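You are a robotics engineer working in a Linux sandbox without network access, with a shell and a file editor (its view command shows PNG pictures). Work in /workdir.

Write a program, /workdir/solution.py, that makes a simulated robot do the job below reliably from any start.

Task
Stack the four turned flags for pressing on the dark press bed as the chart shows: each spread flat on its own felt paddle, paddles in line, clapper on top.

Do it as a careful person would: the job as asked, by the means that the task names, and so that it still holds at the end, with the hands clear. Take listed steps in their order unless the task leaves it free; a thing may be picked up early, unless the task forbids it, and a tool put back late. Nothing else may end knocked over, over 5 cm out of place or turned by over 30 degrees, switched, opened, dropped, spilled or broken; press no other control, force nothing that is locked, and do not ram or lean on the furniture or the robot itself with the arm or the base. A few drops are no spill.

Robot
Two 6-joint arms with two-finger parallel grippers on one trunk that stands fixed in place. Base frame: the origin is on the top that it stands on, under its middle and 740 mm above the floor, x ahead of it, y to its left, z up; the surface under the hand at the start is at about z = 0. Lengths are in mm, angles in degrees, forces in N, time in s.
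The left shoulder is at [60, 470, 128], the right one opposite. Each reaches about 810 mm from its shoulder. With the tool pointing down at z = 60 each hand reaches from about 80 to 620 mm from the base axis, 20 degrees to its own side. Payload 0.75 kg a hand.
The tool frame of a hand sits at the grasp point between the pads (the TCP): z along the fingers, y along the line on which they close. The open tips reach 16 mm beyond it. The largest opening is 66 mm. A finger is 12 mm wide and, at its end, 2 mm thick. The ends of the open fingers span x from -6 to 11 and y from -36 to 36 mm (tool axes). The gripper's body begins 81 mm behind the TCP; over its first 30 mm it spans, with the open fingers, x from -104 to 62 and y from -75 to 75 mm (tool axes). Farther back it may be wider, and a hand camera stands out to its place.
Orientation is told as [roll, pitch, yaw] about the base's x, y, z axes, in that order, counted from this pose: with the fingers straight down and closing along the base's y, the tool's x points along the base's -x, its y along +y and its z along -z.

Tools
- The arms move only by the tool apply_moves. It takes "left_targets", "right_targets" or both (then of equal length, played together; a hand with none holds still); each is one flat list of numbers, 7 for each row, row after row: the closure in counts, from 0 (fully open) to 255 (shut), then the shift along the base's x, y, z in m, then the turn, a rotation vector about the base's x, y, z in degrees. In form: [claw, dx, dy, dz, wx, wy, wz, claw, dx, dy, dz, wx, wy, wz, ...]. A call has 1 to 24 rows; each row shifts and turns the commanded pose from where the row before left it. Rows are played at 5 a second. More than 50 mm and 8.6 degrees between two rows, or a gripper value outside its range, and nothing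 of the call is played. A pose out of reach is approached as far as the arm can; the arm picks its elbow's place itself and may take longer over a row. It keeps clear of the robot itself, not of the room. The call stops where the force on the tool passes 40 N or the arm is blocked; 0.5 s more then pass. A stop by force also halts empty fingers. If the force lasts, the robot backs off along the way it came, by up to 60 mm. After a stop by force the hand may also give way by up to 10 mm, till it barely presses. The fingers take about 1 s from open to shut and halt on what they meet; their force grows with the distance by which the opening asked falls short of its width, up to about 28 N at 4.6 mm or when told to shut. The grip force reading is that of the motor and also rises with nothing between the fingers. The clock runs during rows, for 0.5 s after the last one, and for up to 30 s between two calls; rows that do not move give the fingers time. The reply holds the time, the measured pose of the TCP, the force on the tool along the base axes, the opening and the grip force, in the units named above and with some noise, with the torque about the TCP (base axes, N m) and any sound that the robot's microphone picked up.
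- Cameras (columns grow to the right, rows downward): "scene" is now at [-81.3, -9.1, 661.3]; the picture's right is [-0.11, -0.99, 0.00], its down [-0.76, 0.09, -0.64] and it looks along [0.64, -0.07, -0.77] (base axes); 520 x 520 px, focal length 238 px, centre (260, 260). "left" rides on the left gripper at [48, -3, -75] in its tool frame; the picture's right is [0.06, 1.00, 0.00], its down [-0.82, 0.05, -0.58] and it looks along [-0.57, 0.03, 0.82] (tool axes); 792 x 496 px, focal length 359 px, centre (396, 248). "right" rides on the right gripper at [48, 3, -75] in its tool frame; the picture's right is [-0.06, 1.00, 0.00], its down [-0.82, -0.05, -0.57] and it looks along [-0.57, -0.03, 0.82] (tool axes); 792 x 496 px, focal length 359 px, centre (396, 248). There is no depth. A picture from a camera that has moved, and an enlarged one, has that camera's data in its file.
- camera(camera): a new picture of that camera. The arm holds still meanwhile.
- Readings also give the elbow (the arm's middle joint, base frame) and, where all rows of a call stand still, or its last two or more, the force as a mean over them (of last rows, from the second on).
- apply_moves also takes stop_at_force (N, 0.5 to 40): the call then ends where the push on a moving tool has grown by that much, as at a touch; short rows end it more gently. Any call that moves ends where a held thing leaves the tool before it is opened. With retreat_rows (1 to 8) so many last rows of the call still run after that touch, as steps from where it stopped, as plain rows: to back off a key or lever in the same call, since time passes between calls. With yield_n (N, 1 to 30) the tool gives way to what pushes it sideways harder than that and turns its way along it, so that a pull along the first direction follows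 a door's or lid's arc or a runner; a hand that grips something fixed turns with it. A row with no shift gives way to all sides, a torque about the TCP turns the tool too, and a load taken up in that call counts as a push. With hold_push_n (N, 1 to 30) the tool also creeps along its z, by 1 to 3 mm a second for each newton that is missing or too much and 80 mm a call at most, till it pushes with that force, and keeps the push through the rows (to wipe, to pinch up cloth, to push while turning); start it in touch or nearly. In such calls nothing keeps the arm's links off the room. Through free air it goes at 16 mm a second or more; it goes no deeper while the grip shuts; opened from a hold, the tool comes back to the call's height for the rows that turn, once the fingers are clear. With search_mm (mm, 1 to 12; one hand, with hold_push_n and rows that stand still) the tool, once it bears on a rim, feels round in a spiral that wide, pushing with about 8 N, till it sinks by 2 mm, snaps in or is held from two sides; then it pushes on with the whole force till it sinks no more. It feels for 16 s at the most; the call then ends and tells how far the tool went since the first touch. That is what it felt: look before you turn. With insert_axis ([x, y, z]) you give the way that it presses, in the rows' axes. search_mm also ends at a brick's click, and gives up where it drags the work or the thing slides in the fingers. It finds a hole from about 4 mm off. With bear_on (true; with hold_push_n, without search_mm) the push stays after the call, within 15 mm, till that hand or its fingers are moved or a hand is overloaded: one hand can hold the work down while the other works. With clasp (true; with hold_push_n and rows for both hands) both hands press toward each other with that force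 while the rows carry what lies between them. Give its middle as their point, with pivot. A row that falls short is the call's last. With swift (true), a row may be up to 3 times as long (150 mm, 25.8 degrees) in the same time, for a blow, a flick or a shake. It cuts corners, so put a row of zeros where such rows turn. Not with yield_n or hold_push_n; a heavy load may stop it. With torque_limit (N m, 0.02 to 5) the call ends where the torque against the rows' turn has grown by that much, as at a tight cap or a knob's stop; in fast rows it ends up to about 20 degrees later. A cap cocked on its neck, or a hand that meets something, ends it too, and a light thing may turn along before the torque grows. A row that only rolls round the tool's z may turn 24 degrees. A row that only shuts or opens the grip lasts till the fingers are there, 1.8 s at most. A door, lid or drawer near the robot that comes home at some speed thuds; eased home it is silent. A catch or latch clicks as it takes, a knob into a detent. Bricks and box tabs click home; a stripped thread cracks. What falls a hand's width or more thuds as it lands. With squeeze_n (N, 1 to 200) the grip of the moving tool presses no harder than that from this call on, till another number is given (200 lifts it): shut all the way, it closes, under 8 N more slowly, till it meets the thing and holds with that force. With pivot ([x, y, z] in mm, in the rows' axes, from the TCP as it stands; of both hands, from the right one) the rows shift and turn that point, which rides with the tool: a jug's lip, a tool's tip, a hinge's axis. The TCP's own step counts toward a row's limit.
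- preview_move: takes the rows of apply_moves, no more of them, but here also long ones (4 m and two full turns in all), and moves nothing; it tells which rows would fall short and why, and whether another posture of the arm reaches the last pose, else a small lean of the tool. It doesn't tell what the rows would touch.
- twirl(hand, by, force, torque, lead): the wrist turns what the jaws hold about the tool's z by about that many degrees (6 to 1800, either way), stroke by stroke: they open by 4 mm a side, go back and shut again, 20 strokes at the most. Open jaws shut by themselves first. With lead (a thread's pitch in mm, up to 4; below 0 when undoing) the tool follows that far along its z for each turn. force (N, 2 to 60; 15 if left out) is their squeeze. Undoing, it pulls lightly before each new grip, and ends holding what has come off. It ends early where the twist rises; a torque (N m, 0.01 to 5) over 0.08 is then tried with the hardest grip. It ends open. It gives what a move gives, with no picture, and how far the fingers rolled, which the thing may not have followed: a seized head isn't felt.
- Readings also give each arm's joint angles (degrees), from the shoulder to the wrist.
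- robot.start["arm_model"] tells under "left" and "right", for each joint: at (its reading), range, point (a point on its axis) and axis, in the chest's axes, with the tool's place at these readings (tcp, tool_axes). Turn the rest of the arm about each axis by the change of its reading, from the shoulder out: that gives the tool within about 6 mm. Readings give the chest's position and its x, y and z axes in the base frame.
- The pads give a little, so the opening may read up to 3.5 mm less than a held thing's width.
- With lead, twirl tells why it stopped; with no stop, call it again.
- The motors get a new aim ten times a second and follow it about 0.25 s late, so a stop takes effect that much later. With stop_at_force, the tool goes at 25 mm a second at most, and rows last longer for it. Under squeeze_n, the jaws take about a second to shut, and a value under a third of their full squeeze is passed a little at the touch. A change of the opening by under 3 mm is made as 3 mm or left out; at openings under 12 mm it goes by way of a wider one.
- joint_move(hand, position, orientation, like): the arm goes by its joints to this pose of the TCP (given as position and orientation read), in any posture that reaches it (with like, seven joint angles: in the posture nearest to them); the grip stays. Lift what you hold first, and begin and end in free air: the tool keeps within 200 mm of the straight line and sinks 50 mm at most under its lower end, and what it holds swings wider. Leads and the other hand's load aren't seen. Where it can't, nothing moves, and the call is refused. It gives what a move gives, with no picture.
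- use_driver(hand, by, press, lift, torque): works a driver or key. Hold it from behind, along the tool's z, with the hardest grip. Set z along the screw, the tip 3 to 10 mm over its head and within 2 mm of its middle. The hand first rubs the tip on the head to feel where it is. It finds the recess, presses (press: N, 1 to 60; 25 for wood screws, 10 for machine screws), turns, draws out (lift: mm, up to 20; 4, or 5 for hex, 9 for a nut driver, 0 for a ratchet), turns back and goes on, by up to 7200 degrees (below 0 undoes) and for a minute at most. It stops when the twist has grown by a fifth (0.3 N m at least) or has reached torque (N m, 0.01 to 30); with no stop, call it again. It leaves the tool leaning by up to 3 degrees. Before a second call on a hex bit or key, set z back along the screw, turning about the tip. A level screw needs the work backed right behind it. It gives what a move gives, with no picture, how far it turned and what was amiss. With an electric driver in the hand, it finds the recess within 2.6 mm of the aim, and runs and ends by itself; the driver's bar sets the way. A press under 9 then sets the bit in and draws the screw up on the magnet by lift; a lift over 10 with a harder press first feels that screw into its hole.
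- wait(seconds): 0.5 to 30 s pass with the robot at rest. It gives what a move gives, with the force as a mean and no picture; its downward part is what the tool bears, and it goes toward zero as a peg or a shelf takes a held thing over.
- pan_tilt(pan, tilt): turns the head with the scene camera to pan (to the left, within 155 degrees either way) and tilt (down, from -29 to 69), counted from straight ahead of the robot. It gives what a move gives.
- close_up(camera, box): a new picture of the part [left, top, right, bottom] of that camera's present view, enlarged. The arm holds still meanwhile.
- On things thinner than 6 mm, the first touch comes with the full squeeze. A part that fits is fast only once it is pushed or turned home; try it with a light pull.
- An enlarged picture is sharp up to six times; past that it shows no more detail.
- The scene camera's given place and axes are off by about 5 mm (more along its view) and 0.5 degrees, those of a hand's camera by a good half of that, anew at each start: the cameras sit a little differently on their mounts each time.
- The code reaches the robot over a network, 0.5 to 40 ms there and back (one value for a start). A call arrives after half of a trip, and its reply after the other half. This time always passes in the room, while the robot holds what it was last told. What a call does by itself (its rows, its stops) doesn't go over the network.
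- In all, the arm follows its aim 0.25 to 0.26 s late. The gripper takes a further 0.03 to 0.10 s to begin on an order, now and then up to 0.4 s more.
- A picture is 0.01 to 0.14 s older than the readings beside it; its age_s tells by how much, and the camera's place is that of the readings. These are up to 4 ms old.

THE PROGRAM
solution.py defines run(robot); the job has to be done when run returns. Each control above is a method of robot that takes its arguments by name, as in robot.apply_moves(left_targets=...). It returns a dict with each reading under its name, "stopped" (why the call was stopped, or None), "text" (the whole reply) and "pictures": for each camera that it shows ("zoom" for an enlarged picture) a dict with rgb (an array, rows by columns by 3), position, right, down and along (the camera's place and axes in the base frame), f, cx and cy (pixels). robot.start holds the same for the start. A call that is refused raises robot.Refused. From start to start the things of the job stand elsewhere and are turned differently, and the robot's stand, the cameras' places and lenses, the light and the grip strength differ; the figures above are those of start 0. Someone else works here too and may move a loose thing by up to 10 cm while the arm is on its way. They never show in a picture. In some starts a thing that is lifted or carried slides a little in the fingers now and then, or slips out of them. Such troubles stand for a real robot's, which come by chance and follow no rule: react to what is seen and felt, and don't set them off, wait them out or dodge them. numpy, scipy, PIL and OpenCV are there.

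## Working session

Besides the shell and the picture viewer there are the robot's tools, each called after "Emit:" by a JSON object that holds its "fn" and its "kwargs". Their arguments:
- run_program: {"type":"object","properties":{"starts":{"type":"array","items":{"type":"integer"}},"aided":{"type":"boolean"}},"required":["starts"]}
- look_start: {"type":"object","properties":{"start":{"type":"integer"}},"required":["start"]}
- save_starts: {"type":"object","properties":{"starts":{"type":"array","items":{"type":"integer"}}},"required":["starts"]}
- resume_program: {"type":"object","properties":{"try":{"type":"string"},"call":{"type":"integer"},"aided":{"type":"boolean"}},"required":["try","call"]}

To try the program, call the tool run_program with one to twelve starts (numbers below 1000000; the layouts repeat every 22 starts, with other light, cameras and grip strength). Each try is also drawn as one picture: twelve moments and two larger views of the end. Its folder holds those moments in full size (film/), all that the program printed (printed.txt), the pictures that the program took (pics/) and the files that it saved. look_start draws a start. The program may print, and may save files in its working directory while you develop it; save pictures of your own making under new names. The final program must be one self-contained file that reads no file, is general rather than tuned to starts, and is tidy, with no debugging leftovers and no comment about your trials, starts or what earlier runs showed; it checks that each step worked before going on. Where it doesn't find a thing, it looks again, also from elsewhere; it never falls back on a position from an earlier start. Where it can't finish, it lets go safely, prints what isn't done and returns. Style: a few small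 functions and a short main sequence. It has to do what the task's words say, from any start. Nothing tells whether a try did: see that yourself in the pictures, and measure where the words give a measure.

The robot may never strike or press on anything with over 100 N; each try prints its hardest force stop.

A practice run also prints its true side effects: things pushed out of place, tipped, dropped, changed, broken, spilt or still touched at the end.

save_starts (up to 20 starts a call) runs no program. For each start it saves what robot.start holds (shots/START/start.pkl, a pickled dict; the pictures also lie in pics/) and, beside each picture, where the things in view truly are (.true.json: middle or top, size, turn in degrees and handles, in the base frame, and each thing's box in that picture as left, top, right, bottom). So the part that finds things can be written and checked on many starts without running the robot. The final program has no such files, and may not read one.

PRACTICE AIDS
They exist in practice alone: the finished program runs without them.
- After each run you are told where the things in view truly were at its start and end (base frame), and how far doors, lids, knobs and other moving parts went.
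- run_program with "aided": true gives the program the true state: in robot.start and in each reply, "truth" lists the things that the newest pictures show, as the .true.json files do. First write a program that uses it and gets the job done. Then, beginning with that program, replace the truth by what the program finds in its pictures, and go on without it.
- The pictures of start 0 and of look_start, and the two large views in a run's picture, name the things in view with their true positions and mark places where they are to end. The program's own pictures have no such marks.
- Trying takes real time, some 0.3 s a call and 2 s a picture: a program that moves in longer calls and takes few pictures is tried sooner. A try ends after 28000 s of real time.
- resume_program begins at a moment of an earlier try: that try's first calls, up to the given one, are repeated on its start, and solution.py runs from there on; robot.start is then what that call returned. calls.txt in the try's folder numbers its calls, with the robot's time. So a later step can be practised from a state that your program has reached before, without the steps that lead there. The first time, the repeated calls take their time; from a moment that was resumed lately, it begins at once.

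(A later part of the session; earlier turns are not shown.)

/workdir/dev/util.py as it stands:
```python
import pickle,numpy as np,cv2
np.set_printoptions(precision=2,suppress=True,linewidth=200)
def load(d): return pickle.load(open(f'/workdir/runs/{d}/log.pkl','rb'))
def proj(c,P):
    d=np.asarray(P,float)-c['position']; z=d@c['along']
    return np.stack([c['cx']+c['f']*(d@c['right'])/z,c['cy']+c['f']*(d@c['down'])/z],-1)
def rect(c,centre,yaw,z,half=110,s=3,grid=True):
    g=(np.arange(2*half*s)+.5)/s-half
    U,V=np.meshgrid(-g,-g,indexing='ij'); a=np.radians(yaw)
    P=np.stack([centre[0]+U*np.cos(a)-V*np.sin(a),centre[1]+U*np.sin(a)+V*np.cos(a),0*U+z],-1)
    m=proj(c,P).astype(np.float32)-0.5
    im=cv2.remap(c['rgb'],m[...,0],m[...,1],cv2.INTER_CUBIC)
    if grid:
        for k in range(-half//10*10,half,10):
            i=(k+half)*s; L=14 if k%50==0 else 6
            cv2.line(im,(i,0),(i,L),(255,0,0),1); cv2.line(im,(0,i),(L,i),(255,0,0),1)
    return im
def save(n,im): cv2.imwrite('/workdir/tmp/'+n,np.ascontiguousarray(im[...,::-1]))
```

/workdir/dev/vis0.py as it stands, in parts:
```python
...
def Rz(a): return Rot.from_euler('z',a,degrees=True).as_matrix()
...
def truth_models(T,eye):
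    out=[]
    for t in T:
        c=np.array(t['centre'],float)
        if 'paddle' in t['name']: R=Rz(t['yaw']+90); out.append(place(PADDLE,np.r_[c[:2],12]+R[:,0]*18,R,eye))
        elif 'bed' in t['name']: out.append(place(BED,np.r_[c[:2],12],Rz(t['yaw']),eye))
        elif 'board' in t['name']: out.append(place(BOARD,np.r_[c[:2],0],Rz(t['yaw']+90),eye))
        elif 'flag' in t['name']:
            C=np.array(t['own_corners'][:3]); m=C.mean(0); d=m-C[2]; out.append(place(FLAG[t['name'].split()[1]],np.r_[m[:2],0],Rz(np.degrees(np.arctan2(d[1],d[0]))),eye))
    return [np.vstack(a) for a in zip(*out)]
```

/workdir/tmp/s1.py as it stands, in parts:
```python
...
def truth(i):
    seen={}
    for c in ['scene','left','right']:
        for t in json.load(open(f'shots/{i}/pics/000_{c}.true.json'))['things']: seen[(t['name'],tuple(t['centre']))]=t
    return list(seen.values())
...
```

```bash
cd /workdir; cat > tmp/lay2.py <<'E'
import sys; sys.path.insert(0,'tmp'); sys.path.insert(0,'dev')
from s1 import *
ims=[]
for i in [0,1,2,4,5,6,7,13,15,16,18,19]:
    T=truth(i); im=np.full((330,420,3),230,np.uint8)
    def px(P): P=np.array(P,float); return np.round(np.c_[(40-P[:,1])/1.5,(570-P[:,0])/1.5]*8).astype(np.int32)
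    def rc(c,yaw,a,b): return np.array([[a,b,0],[a,-b,0],[-a,-b,0],[-a,b,0]])@Rz(yaw).T+c
    for key,col in [('board',(120,170,230)),('flag',(200,0,0)),('paddle',(90,90,90)),('clapper',(200,120,0)),('bed',(80,30,0))]:
        for t in T:
            if key in t['name']:
                if key=='flag': cv2.fillPoly(im,[px(t['own_corners'])],col,shift=3)
                else:
                    P=rc(t['centre'],t['yaw'],t['size'][0]/2,t['size'][1]/2); cv2.polylines(im,[px(P)],True,col,2,shift=3)
                    if key=='bed': cv2.circle(im,tuple(map(int,px([t['centre']])[0])),24,col,-1,shift=3)
    if not any('board' in t['name'] for t in T): print(i,'no board',[t['name'] for t in T])
    cv2.putText(im,str(i),(5,20),0,.7,(0,0,0),2); ims.append(np.pad(im,((2,2),(2,2),(0,0))))
save('a.png',np.vstack([np.hstack(ims[i:i+4]) for i in range(0,12,4)]))
E
python3 tmp/lay2.py | cut -c1-200; python3 - <<'E'
import sys; sys.path.insert(0,'/workdir/dev')
from util import *
L=load('007_start8')
s=L[0][2]
print(s.keys()); print(s['arm_model']['right']); print(s['truth'])
print([ (n,k) for n,k,r in L if n=='close_up'][:2])
E
```

```text
0 no board ['felt paddle', 'felt paddle', 'felt paddle', 'felt paddle', 'turned deer flag', 'turned holly flag', 'turned star flag', 'turned forest flag', 'wooden clapper', 'dark press bed']
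4 no board ['felt paddle', 'felt paddle', 'felt paddle', 'felt paddle', 'turned deer flag', 'turned holly flag', 'turned star flag', 'turned forest flag', 'wooden clapper', 'dark press bed']
5 no board ['felt paddle', 'felt paddle', 'felt paddle', 'felt paddle', 'turned deer flag', 'turned holly flag', 'turned star flag', 'turned forest flag', 'wooden clapper', 'dark press bed']
7 no board ['felt paddle', 'felt paddle', 'felt paddle', 'felt paddle', 'turned deer flag', 'turned holly flag', 'turned star flag', 'turned forest flag', 'wooden clapper', 'dark press bed']
13 no board ['felt paddle', 'felt paddle', 'felt paddle', 'felt paddle', 'turned deer flag', 'turned holly flag', 'turned star flag', 'turned forest flag', 'wooden clapper', 'dark press bed']
15 no board ['felt paddle', 'felt paddle', 'felt paddle', 'felt paddle', 'turned deer flag', 'turned holly flag', 'turned star flag', 'turned forest flag', 'wooden clapper', 'dark press bed']
16 no board ['felt paddle', 'felt paddle', 'felt paddle', 'felt paddle', 'turned deer flag', 'turned holly flag', 'turned star flag', 'turned forest flag', 'wooden clapper', 'dark press bed']
18 no board ['felt paddle', 'felt paddle', 'felt paddle', 'felt paddle', 'turned deer flag', 'turned holly flag', 'turned star flag', 'turned forest flag', 'wooden clapper', 'dark press bed', 'pressin
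dict_keys(['stopped', 'text', 'time_s', 'left_position', 'left_orientation', 'left_contact_force', 'left_ft_torque', 'left_finger_gap', 'left_finger_force', 'left_joint angles', 'left_elbow', 'right_position', 'right_orientation', 'right_contact_force', 'right_ft_torque', 'right_finger_gap', 'right_finger_force', 'right_joint angles', 'right_elbow', 'chest position', 'chest axes', 'head pan, tilt', 'truth', 'pictures', 'arm_model'])
{'at': [18.93, -4.59, 0.0, 87.52, -0.11, 97.57, 18.8], 'range': [[-175.0, 175.0], [-104.0, 70.0], [0.0, 0.0], [2.0, 178.0], [-175.0, 175.0], [-105.0, 126.0], [-175.0, 175.0]], 'point': [[60.0, -470.0, -48.0], [60.0, -470.0, 0.0], [60.0, -470.0, 0.0], [93.4, -458.5, 303.8], [281.2, -394.1, 328.5], [375.0, -361.9, 340.8], [374.2, -362.4, 236.1]], 'axis': [[0.0, 0.0, 1.0], [-0.3245, 0.9459, 0.0], [0.0, 0.0, 0.0], [-0.3245, 0.9459, 0.0], [0.9387, 0.322, 0.1232], [-0.3243, 0.946, -0.002], [-0.0075, -0.0047, -1.0]], 'slides': [False, False, False, False, False, False, False], 'tcp': [373.6, -362.9, 141.1], 'tool_axes': [[-1.0, -0.0013, 0.0068], [-0.0013, 1.0, -0.0047], [-0.0067, -0.0047, -1.0]]}
[{'name': 'felt paddle', 'centre': [283.0, -28.0, 19.0], 'size': [100.0, 171.0, 13.0], 'yaw': -91.0, 'tilt': 0, 'foot_top_z': [12.0, 25.0]}, {'name': 'felt paddle', 'centre': [285.0, 102.0, 19.0], 'size': [100.0, 171.0, 13.0], 'yaw': -91.0, 'tilt': 0, 'foot_top_z': [12.0, 25.0]}, {'name': 'felt paddle', 'centre': [285.0, 256.0, 19.0], 'size': [100.0, 171.0, 13.0], 'yaw': 100.0, 'tilt': 0, 'foot_top_z': [12.0, 25.0]}, {'name': 'felt paddle', 'centre': [217.0, 442.0, 19.0], 'size': [100.0, 171.0, 13.0], 'yaw': 166.0, 'tilt': 0, 'foot_top_z': [12.0, 25.0]}, {'name': 'turned deer flag', 'centre': [394.0, -505.0, 1.0], 'corners': [[320.0, -505.0, 1.0], [320.0, -505.0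, 1.0], [420.0, -543.0, 1.0], [420.0, -467.0, 1.0]], 'top_z': 2.0, 'own_corners': [[420.0, -543.0, 1.0], [420.0, -467.0, 1.0], [320.0, -505.0, 1.0], [320.0, -505.0, 1.0]], 'lies_open': 1.0}, {'name': 'turned holly flag', 'centre': [267.0, -396.0, 1.0], 'corners': [[193.0, -393.0, 0.0], [193.0, -393.0, 0.0], [291.0, -435.0, 1.0], [294.0, -360.0, 1.0]], 'top_z': 3.0, 'own_corners': [[291.0, -435.0, 1.0], [294.0, -360.0, 1.0], [193.0, -393.0, 0.0], [193.0, -393.0, 0.0]], 'lies_open': 1.0}, {'name': 'turned star flag', 'centre': [395.0, -394.0, 1.0], 'corners': [[322.0, -394.0, 0.0], [322.0, -394.0, 0.0], [422.0, -432.0, 1.0], [420.0, -356.0, 1.0]], 'top_z': 3.0, 'own_corners': [[422.0, -432.0, 1.0], [420.0, -356.0, 1.0], [322.0, -394.0, 0.0], [322.0, -394.0, 0.0]], 'lies_open': 1.0}, {'name': 'turned forest flag', 'centre': [259.0, -521.0, 1.0], 'corners': [[189.0, -500.0, 0.0], [272.0, -565.0, 1.0], [295.0, -493.0, 1.0], [189.0, -500.0, 0.0]], 'top_z': 3.0, 'own_corners': [[272.0, -565.0, 1.0], [295.0, -493.0, 1.0], [189.0, -500.0, 0.0], [189.0, -500.0, 0.0]], 'lies_open': 1.0}, {'name': 'wooden clapper', 'centre': [449.0, 34.0, 40.0], 'size': [94.0, 104.0, 56.0], 'yaw': -1.0, 'tilt': 0, 'foot_top_z': [12.0, 68.0]}, {'name': 'dark press bed', 'centre': [325.0, -221.0, 24.0], 'size': [190.0, 190.0, 24.0], 'yaw': -11.0, 'tilt': 0, 'foot_top_z': [12.0, 36.0]}, {'name': 'blue project board', 'centre': [345.0, 66.0, 6.0], 'size': [760.0, 320.0, 12.0], 'yaw': -91.0, 'tilt': 0, 'foot_top_z': [0.0, 12.0]}, {'name': 'pressing chart', 'centre': [625.0, 50.0, 133.0], 'size': [420.0, 193.0, 265.0], 'yaw': -90.0, 'tilt': 0, 'foot_top_z': [0.0, 265.0]}]
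[('close_up', {'camera': 'scene', 'box': [224, 240, 312, 328]}), ('close_up', {'camera': 'scene', 'box': [187, 239, 275, 327]})]
```

View /workdir/tmp/a.png

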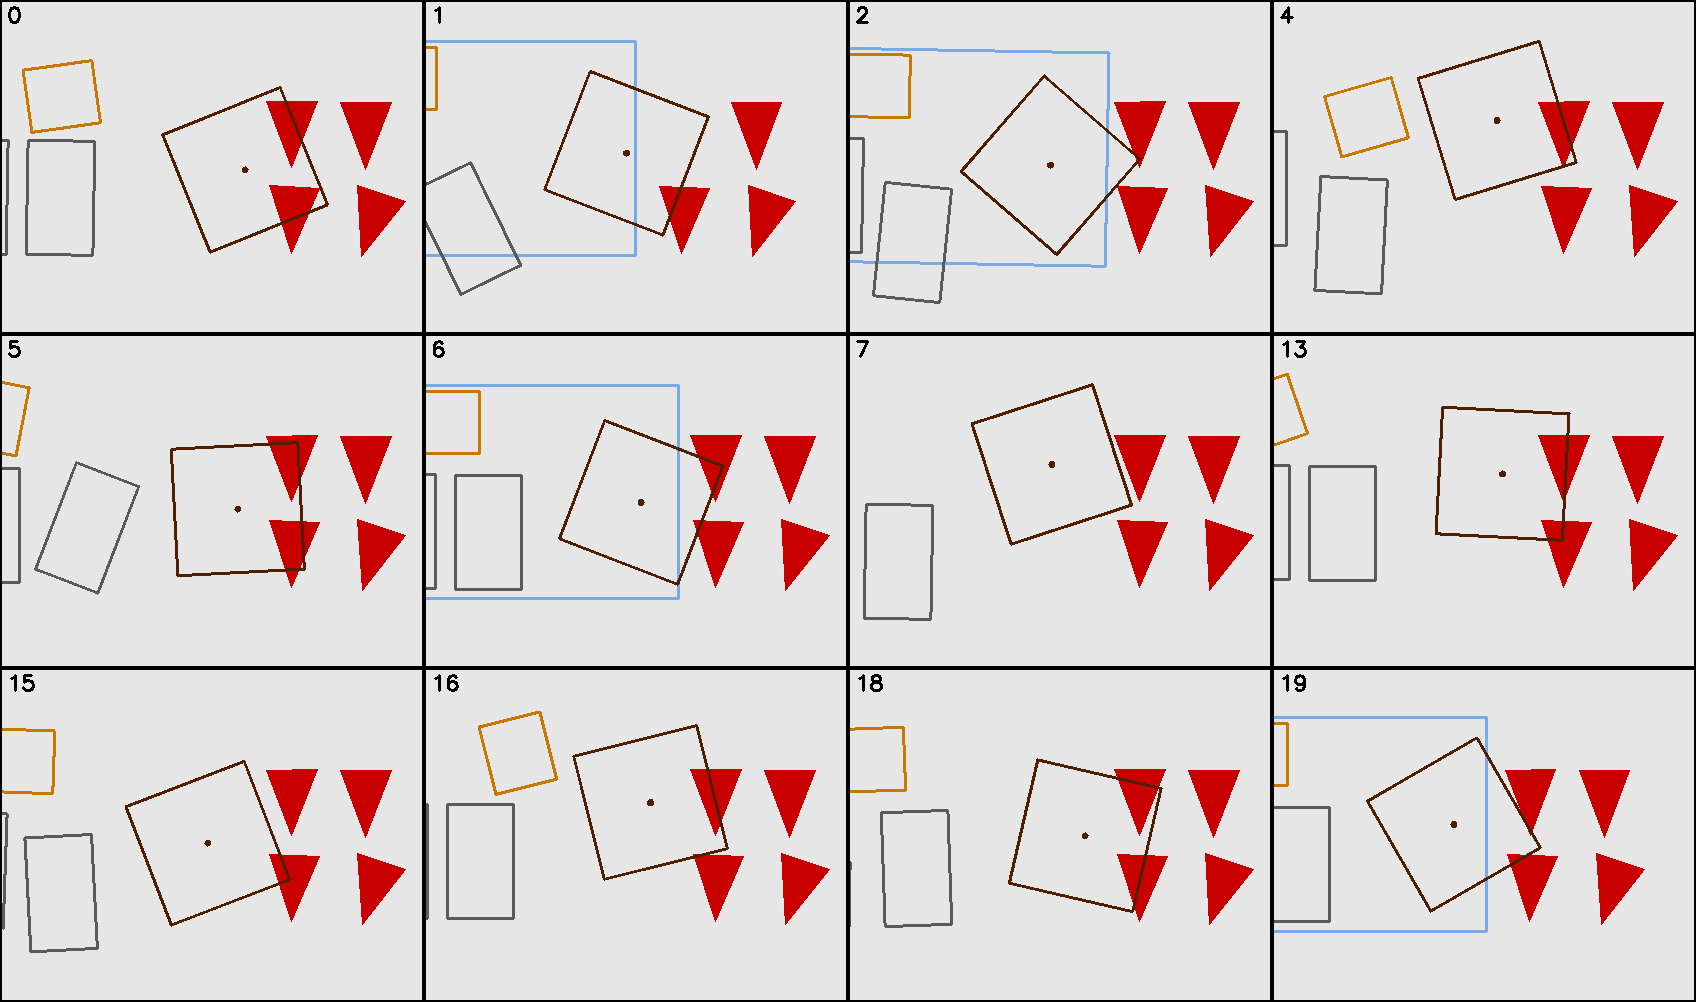

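```bash
cd /workdir; ls runs/004_start9/pics | grep png | tr '\n' ' '; echo; ls runs/006_start9/pics | grep png | tr '\n' ' '; python3 - <<'E'
import sys; sys.path.insert(0,'/workdir/dev')
from util import *
ims=[]
for d in ['007_start8','007_start17']:
    L=[r['pictures']['right']['rgb'] for n,k,r in load(d) if n=='camera' and k['camera']=='right']
    ims+= [L[2],L[11]] if d[-1]=='8' else [L[15],L[8]]
save('a.png',np.vstack([np.hstack(ims[:2]),np.hstack(ims[2:])]))
E
```

```text
000_left.png 000_right.png 000_scene.png 006_right.png 010_right.png 015_right.png 016_zoom.png 018_right.png 019_zoom.png 023_right.png 024_zoom.png 026_right.png 027_zoom.png 030_zoom.png 
000_left.png 000_right.png 000_scene.png 009_right.png 010_zoom.png 012_right.png 013_zoom.png 016_zoom.png 019_zoom.png 028_right.png 029_zoom.png 031_right.png 032_zoom.png 035_zoom.png 038_zoom.png 048_right.png 049_zoom.png 051_right.png 052_zoom.png 055_zoom.png 058_zoom.png 
```

View /workdir/tmp/a.png

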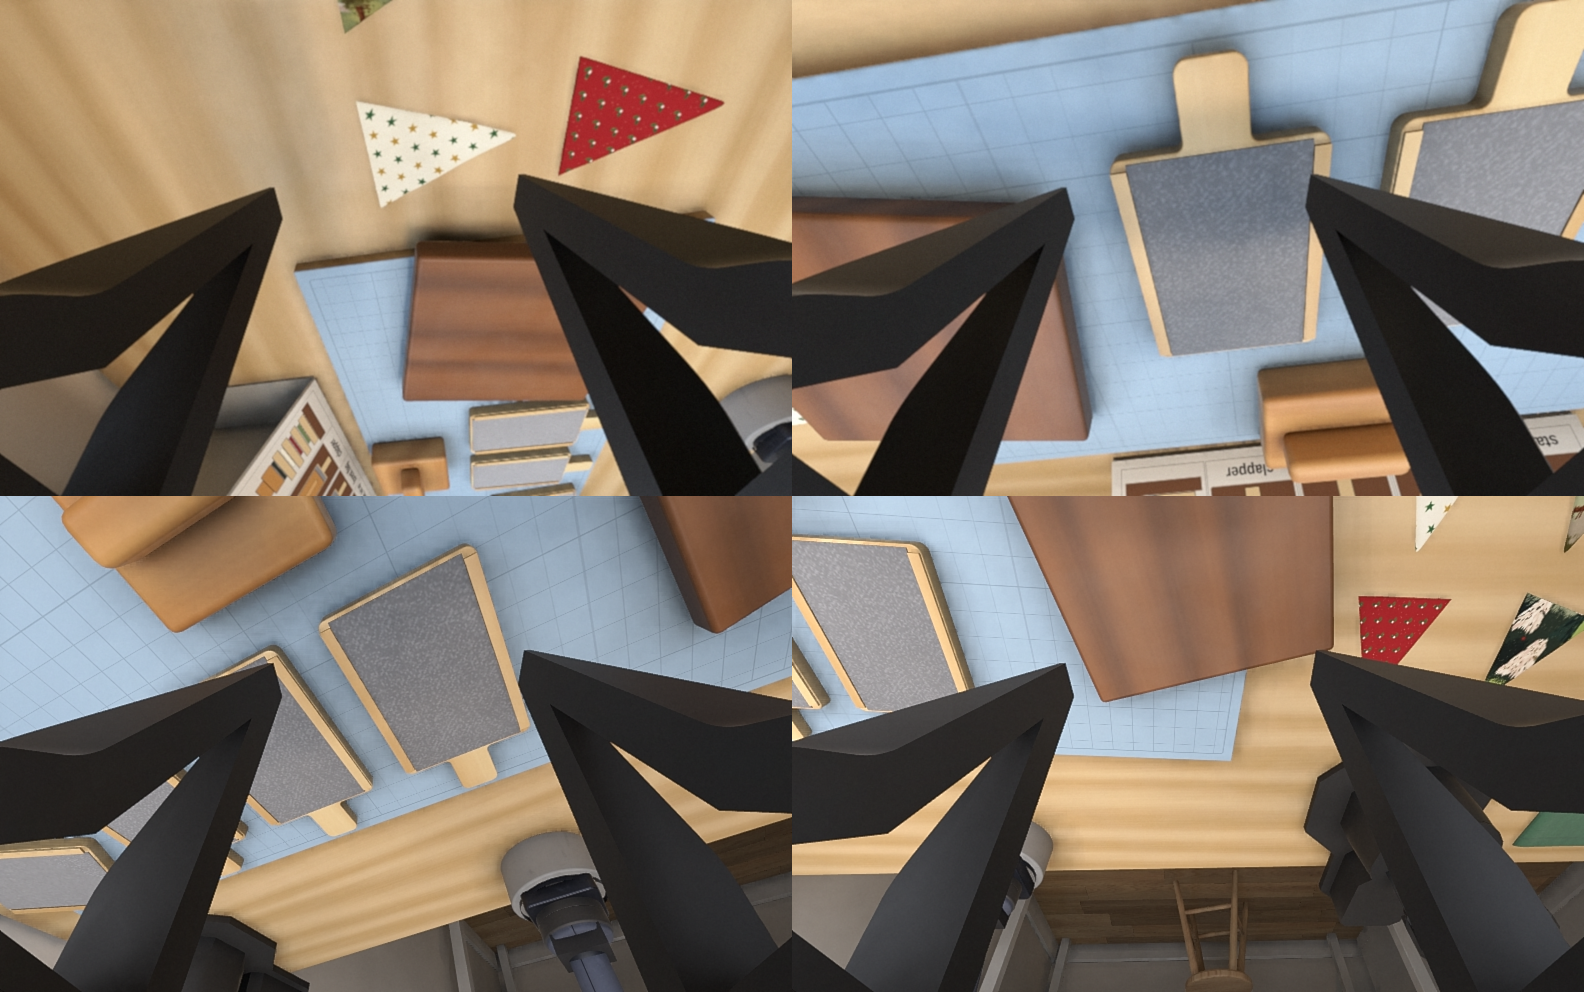

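```bash
cd /workdir; mkdir -p src; cat > src/a_geometry.py <<'E'
"""Stack four flags for pressing as the chart shows: paddle, flag, ..., clapper.

Lengths are in mm and angles in degrees. A pose is a 4 x 4 matrix in the base frame.
A hand's pose has z pointing back along the fingers and y along their closing line.
"""
from itertools import product

import cv2
import numpy as np
from numpy.linalg import inv, norm

CHART_ORDER = ("deer", "holly", "star", "forest")


class Trouble(Exception):
    """A step did not work out; look again before going on."""


# ---------------------------------------------------------------- geometry

def rotation(vector):
    return cv2.Rodrigues(np.radians(np.asarray(vector, float)))[0]


def frame(position, axes):
    result = np.eye(4)
    result[:3, :3], result[:3, 3] = axes, position
    return result


def pose(x=0, y=0, z=0, yaw=0, pitch=0, roll=0):
    return frame((x, y, z), rotation((0, 0, yaw)) @ rotation((0, pitch, 0)) @ rotation((roll, 0, 0)))


def nudged(start, twist):
    """The pose shifted by twist[:3] and turned about its own origin by twist[3:]."""
    return frame(start[:3, 3] + twist[:3], rotation(twist[3:]) @ start[:3, :3])


def between(start, end):
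    """The twist that takes one pose to another."""
    turn = cv2.Rodrigues(end[:3, :3] @ start[:3, :3].T)[0].ravel()
    return np.r_[end[:3, 3] - start[:3, 3], np.degrees(turn)]


def apply(transform, points):
    return np.asarray(points) @ transform[:3, :3].T + transform[:3, 3]


def raised(start, by):
    return pose(z=by) @ start


def heading(of):
    return np.degrees(np.arctan2(of[1, 0], of[0, 0]))


def tilt(of):
    return np.degrees(np.arccos(min(of[2, 2], 1)))


def wrapped(angle, period=360):
    return (angle + period / 2) % period - period / 2


E
cat > src/c_arm.py <<'E'
# ---------------------------------------------------------------- arms

JOINTS = [0, 1, 3, 4, 5, 6]                           # the joints that move, of the seven read
SAG = np.array([0, 1.2, 0.35, 0, 0, 0])               # how far gravity draws each past its aim
PLAY = np.array([0.18, 0.95, 0.5, 0.22, 0.3, 0.22])   # how far friction holds each back
JOINT_DOUBT = np.array([0.5, 0.6, 0.6, 2, 1.2, 3])    # how far a joint may be from its reading
DRIFT = np.array([1.2, 1.2, 1.2, 0.4, 0.4, 0.4])      # what that leaves unexplained, per 300 mm
OPEN, SHUT, WIDEST = 0, 255, 66


class Arm:
    """One arm: kinematics, moves that allow for friction, and its true pose as seen."""

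    def __init__(self, robot, side):
        self.robot, self.side = robot, side
        model, chest = robot.start["arm_model"][side], robot.start["chest position"]
        self.home, self.limits, self.axes, self.pivots = (
            np.array(model[key], float)[JOINTS] for key in ("at", "range", "axis", "point"))
        self.axes /= norm(self.axes, axis=1)[:, None]
        self.pivots += chest
        self.at_home = self.read_pose(robot.start)
        self.claw, self.held = OPEN, None
        self.way = np.zeros(6)
        self.error = np.zeros(12)
        self.doubt = np.diag(np.r_[JOINT_DOUBT, 6, 6, 6, 0.4, 0.4, 0.4] ** 2)
        self.read(robot.start)
        self.forget_aim()

    def read_pose(self, reply):
        roll, pitch, yaw = reply[self.side + "_orientation"]
        return pose(*reply[self.side + "_position"], yaw, pitch, roll)

    def read(self, reply):
        self.joints = self.solve(self.read_pose(reply), np.array(reply[self.side + "_joint angles"])[JOINTS])
        self.gap = reply[self.side + "_finger_gap"]

    def forget_aim(self):
        """Estimate the commanded joints anew, after the robot has changed them by itself."""
        self.sag = SAG.copy()
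        self.aim = self.joints - SAG + PLAY * self.way

    def forward(self, joints):
        """The hand's pose at these joint angles, and its twist for one degree of each."""
        chain, axes, pivots = np.eye(4), [], []
        for axis, pivot, angle in zip(self.axes, self.pivots, joints - self.home):
            axes.append(chain[:3, :3] @ axis)
            pivots.append(apply(chain, pivot))
            turn = rotation(axis * angle)
            chain = chain @ frame(pivot - turn @ pivot, turn)
        hand = chain @ self.at_home
        return hand, np.c_[np.radians(np.cross(axes, hand[:3, 3] - pivots)), axes].T

    def solve(self, hand, joints):
        for _ in range(15):
            now, jacobian = self.forward(joints)
            step = np.linalg.lstsq(jacobian, between(now, hand), rcond=None)[0]
            joints = joints + np.clip(step, -25, 25)
            if abs(step).max() < 0.01:
                return joints
        return np.full(6, np.nan)

    @property
    def pose(self):
        """Where the hand truly is, by its readings and by what its camera has seen."""
        return nudged(self.forward(self.joints + self.error[:6])[0], self.error[6:])

    def joints_for(self, hand):
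        """The readings at which the hand truly has this pose, or None if it is out of reach."""
        x, y, _ = apply(hand, (0, 0, 200)) - self.pivots[1]
        bearing = np.degrees(np.arctan2(y, x))
        seed = np.array([bearing, 15, 80, 0, 85, wrapped(bearing - heading(hand))])
        joints = self.solve(nudged(hand, -self.error[6:]), seed) - self.error[:6]
        joints[5] = wrapped(joints[5])
        margin = np.array([4, 4, 12, 4, 3, 4])
        inside = (joints > self.limits[:, 0] + margin) & (joints < self.limits[:, 1] - margin)
        return joints if inside.all() else None

    def play(self, twists, **options):
        """Play rows of shifts and turns; a stop is trouble."""
        rows = [[self.claw, *twist[:3] / 1000, *twist[3:]] for twist in twists]
        for first in range(0, len(rows), 24):
            targets = {self.side + "_targets": np.ravel(rows[first:first + 24]).tolist()}
            reply = self.robot.apply_moves(**targets, **options)
            self.read(reply)
            if reply["stopped"]:
                self.forget_aim()
                raise Trouble(f"the {self.side} arm was stopped: {reply['stopped']}")

    def rows_along(self, path):
        """Rows that lead the joints along the path, each aimed past its friction."""
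        rows, last = [], self.joints
        for joints in path:
            moving = abs(joints - last) > 0.06
            self.way = np.where(moving, np.sign(joints - last), self.way)
            last = np.where(moving, joints, last)
            aim = joints - self.sag + PLAY * self.way
            twist = between(self.forward(self.aim)[0], self.forward(aim)[0])
            parts = int(max(norm(twist[:3]) / 49, norm(twist[3:]) / 8.5)) + 1
            rows += [twist / parts] * parts
            self.aim = aim
        return rows

    def line_to(self, hand, stride):
        """Joint angles along a straight line to the pose, starting and ending gently."""
        goal = self.joints_for(hand)
        if goal is None:
            raise Trouble(f"the {self.side} arm can't reach {hand[:3, 3].round()}")
        start, end = (self.forward(joints)[0] for joints in (self.joints, goal))
        change = goal - self.joints
        length, swing = norm(between(start, end)[:3]), norm([change[0] - change[5], *change[3:5] / 2])
        count = int(max(length / stride, swing / 5.5)) + 1
        self.doubt[6:, 6:] += np.diag(DRIFT ** 2) * (length / 300 + swing / 90)
        path = []
        for part in (1 - np.cos(np.linspace(0, np.pi, count + 1)[1:])) / 2:
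            joints = self.joints + part * change
            place = start[:3, 3] + part * (end[:3, 3] - start[:3, 3])
            path.append(self.solve(frame(place, self.forward(joints)[0][:3, :3]), joints))
        if np.isnan(path).any():
            raise Trouble(f"the {self.side} arm has no straight way to {hand[:3, 3].round()}")
        return path

    def move(self, hand, stride=30, within=None):
        """Go straight to the pose; with `within`, correct what is left down to so many mm."""
        for _ in range(5):
            self.play(self.rows_along(self.line_to(hand, stride)))
            self.sag = self.joints - self.aim + PLAY * self.way
            miss = between(self.pose, hand)
            if within is None or max(norm(miss[:3]), 2.5 * norm(miss[3:])) < within:
                return

    def press(self, force, rows=2, to=None):
        """Bear down with this force, standing still or sliding to a pose."""
        twists = [np.zeros(6)] * rows if to is None else self.rows_along(self.line_to(to, 6))
        self.play(twists, hold_push_n=force)
        self.forget_aim()

    def fingers(self, gap):
        self.claw = round(SHUT * (1 - gap / WIDEST))
        self.play([np.zeros(6)])


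E
cat > dev/log.py <<'E'


import pickle
np.set_printoptions(precision=1,suppress=True,linewidth=200)
class Log:
    def __init__(s,robot): s.r=robot; s.start=robot.start; s.Refused=robot.Refused; s.log=[('start',{},robot.start)]; s.last=robot.start; s.truth={}; s.f=open('dev.txt','w')
    def __getattr__(s,n):
        def f(**k):
            r=getattr(s.r,n)(**k); s.log.append((n,k,r)); s.last=r; return r
        return f
    def say(s,*a): print(len(s.log)-1,'t%.0f'%s.last['time_s'],*a,file=s.f,flush=True)
    def save(s): pickle.dump(s.log,open('log.pkl','wb'))
E
cat > dev/e5.py <<'E'
def run(robot):
    robot=Log(robot)
    R,L=Arm(robot,'right'),Arm(robot,'left')
    L.move(pose(300,480,300)); R.move(pose(300,-520,300))
    robot.pan_tilt(pan=0,tilt=58)
    c=robot.camera(camera='scene')['pictures']['scene']
    P=np.array([[x,y,0] for x in (140,530) for y in (-600,570)])-c['position']
    uv=np.c_[P@c['right'],P@c['down']]/(P@c['along'])[:,None]*c['f']+[c['cx'],c['cy']]
    size=int(max(np.ptp(uv[:,0])/3,np.ptp(uv[:,1])))+1; l,t=((uv.min(0)+uv.max(0))/2-[1.5*size,size/2]).astype(int).tolist()
    robot.say(c['f'],uv.round().tolist(),size)
    for k in range(3): robot.close_up(camera='scene',box=[l+k*size,t,l+k*size+size,t+size])
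    for A,ps in ((R,[pose(300,-300,220),pose(330,-450,130,90),pose(230,-40,120),pose(230,-40,60)]),(L,[pose(280,300,220),pose(230,380,130,-40),pose(400,100,160,90,-25),pose(215,80,120)])):
        for p in ps:
            n=len(robot.log); A.move(p); e1=between(A.pose,p); A.move(p,within=1); robot.say(A.side,e1,between(A.pose,p),len(robot.log)-n,A.sag)
            robot.camera(camera=A.side)
        if A is R:
            R.move(pose(300,-300,200))
            for g in (30,22,0,66): R.fingers(g); robot.say(g,R.gap)
            R.move(pose(300,-520,300))
    robot.save()
E
cat src/a_geometry.py src/c_arm.py dev/log.py dev/e5.py > solution.py; python3 - <<'E'
import sys,pickle; sys.path.insert(0,'/workdir')
from solution import *
class Rb: start=pickle.load(open('/workdir/shots/3/start.pkl','rb'))
import time
for side,sg in (('right',-1),('left',1)):
    A=Arm(Rb,side); print(A.joints,Rb.start[side+'_joint angles'],A.limits.T)
    t=time.time()
    for p in [pose(300,sg*300,220),pose(330,sg*450,130,90),pose(230,sg*40,120),pose(400,sg*100,160,90,-25),pose(400,sg*100,160,90,25),pose(215,-sg*80,120),pose(215,-sg*80,30),pose(200,sg*500,20,90)]: print(A.joints_for(p))
    print(time.time()-t)
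E
```

```text
[  8.7 -10.4  88.8  -0.1 102.    8.6] [8.7, -10.4, 0.0, 88.8, -0.1, 102.0, 8.6] [[-175. -104.    2. -175. -105. -175.]
 [ 175.   70.  178.  175.  126.  175.]]
[ 35.3 -12.3 105.    0.   87.4  35.3]
[  4.3 -13.2 123.5  -0.1  69.7 -85.7]
[68.4 22.3 79.8  0.1 77.9 68.4]
[ 40.   18.   82.4  20.9  64.5 -56.5]
None
[ 74.3  54.3  23.2   0.1 102.6  74.3]
[74.3 52.1 44.6  0.1 83.3 74.2]
[ -12.   -25.6  158.6   -0.1   46.9 -102. ]
0.015418291091918945
[ 63.6  43.5  21.8   0.  115.5  63.6] [63.6, 43.5, 0.0, 21.8, 0.0, 115.5, 63.6] [[-175. -104.    2. -175. -105. -175.]
 [ 175.   70.  178.  175.  126.  175.]]
[ 35.3 -12.2 104.9   0.   87.3  35.3]
[  4.2 -13.2 123.5   0.   69.7  94.1]
[68.4 22.4 79.7  0.1 77.9 68.4]
None
[ 40.   17.9  82.5  21.   64.4 123.3]
[ 74.2  54.6  22.6   0.1 102.8  74.2]
[74.2 52.2 44.4  0.1 83.3 74.2]
[-12.2 -25.7 158.6   0.1  47.   77.7]
0.02595067024230957
```

```bash
cd /workdir; python3 - <<'E'
import re
p='src/c_arm.py'; s=open(p).read()
s=s.replace("""        seed = np.array([bearing, 15, 80, 0, 85, wrapped(bearing - heading(hand))])
""","""        waist, roll = self.axes[0, 2] * np.array([bearing, wrapped(bearing - heading(hand))])
        seed = np.array([waist, 15, 80, 0, 85, roll])
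""")
open(p,'w').write(s)
E
cat src/a_geometry.py src/c_arm.py dev/log.py dev/e5.py > solution.py; df -h . | tail -1
```

```text
/dev/vda        252G  1.8G   80G   3% /
```

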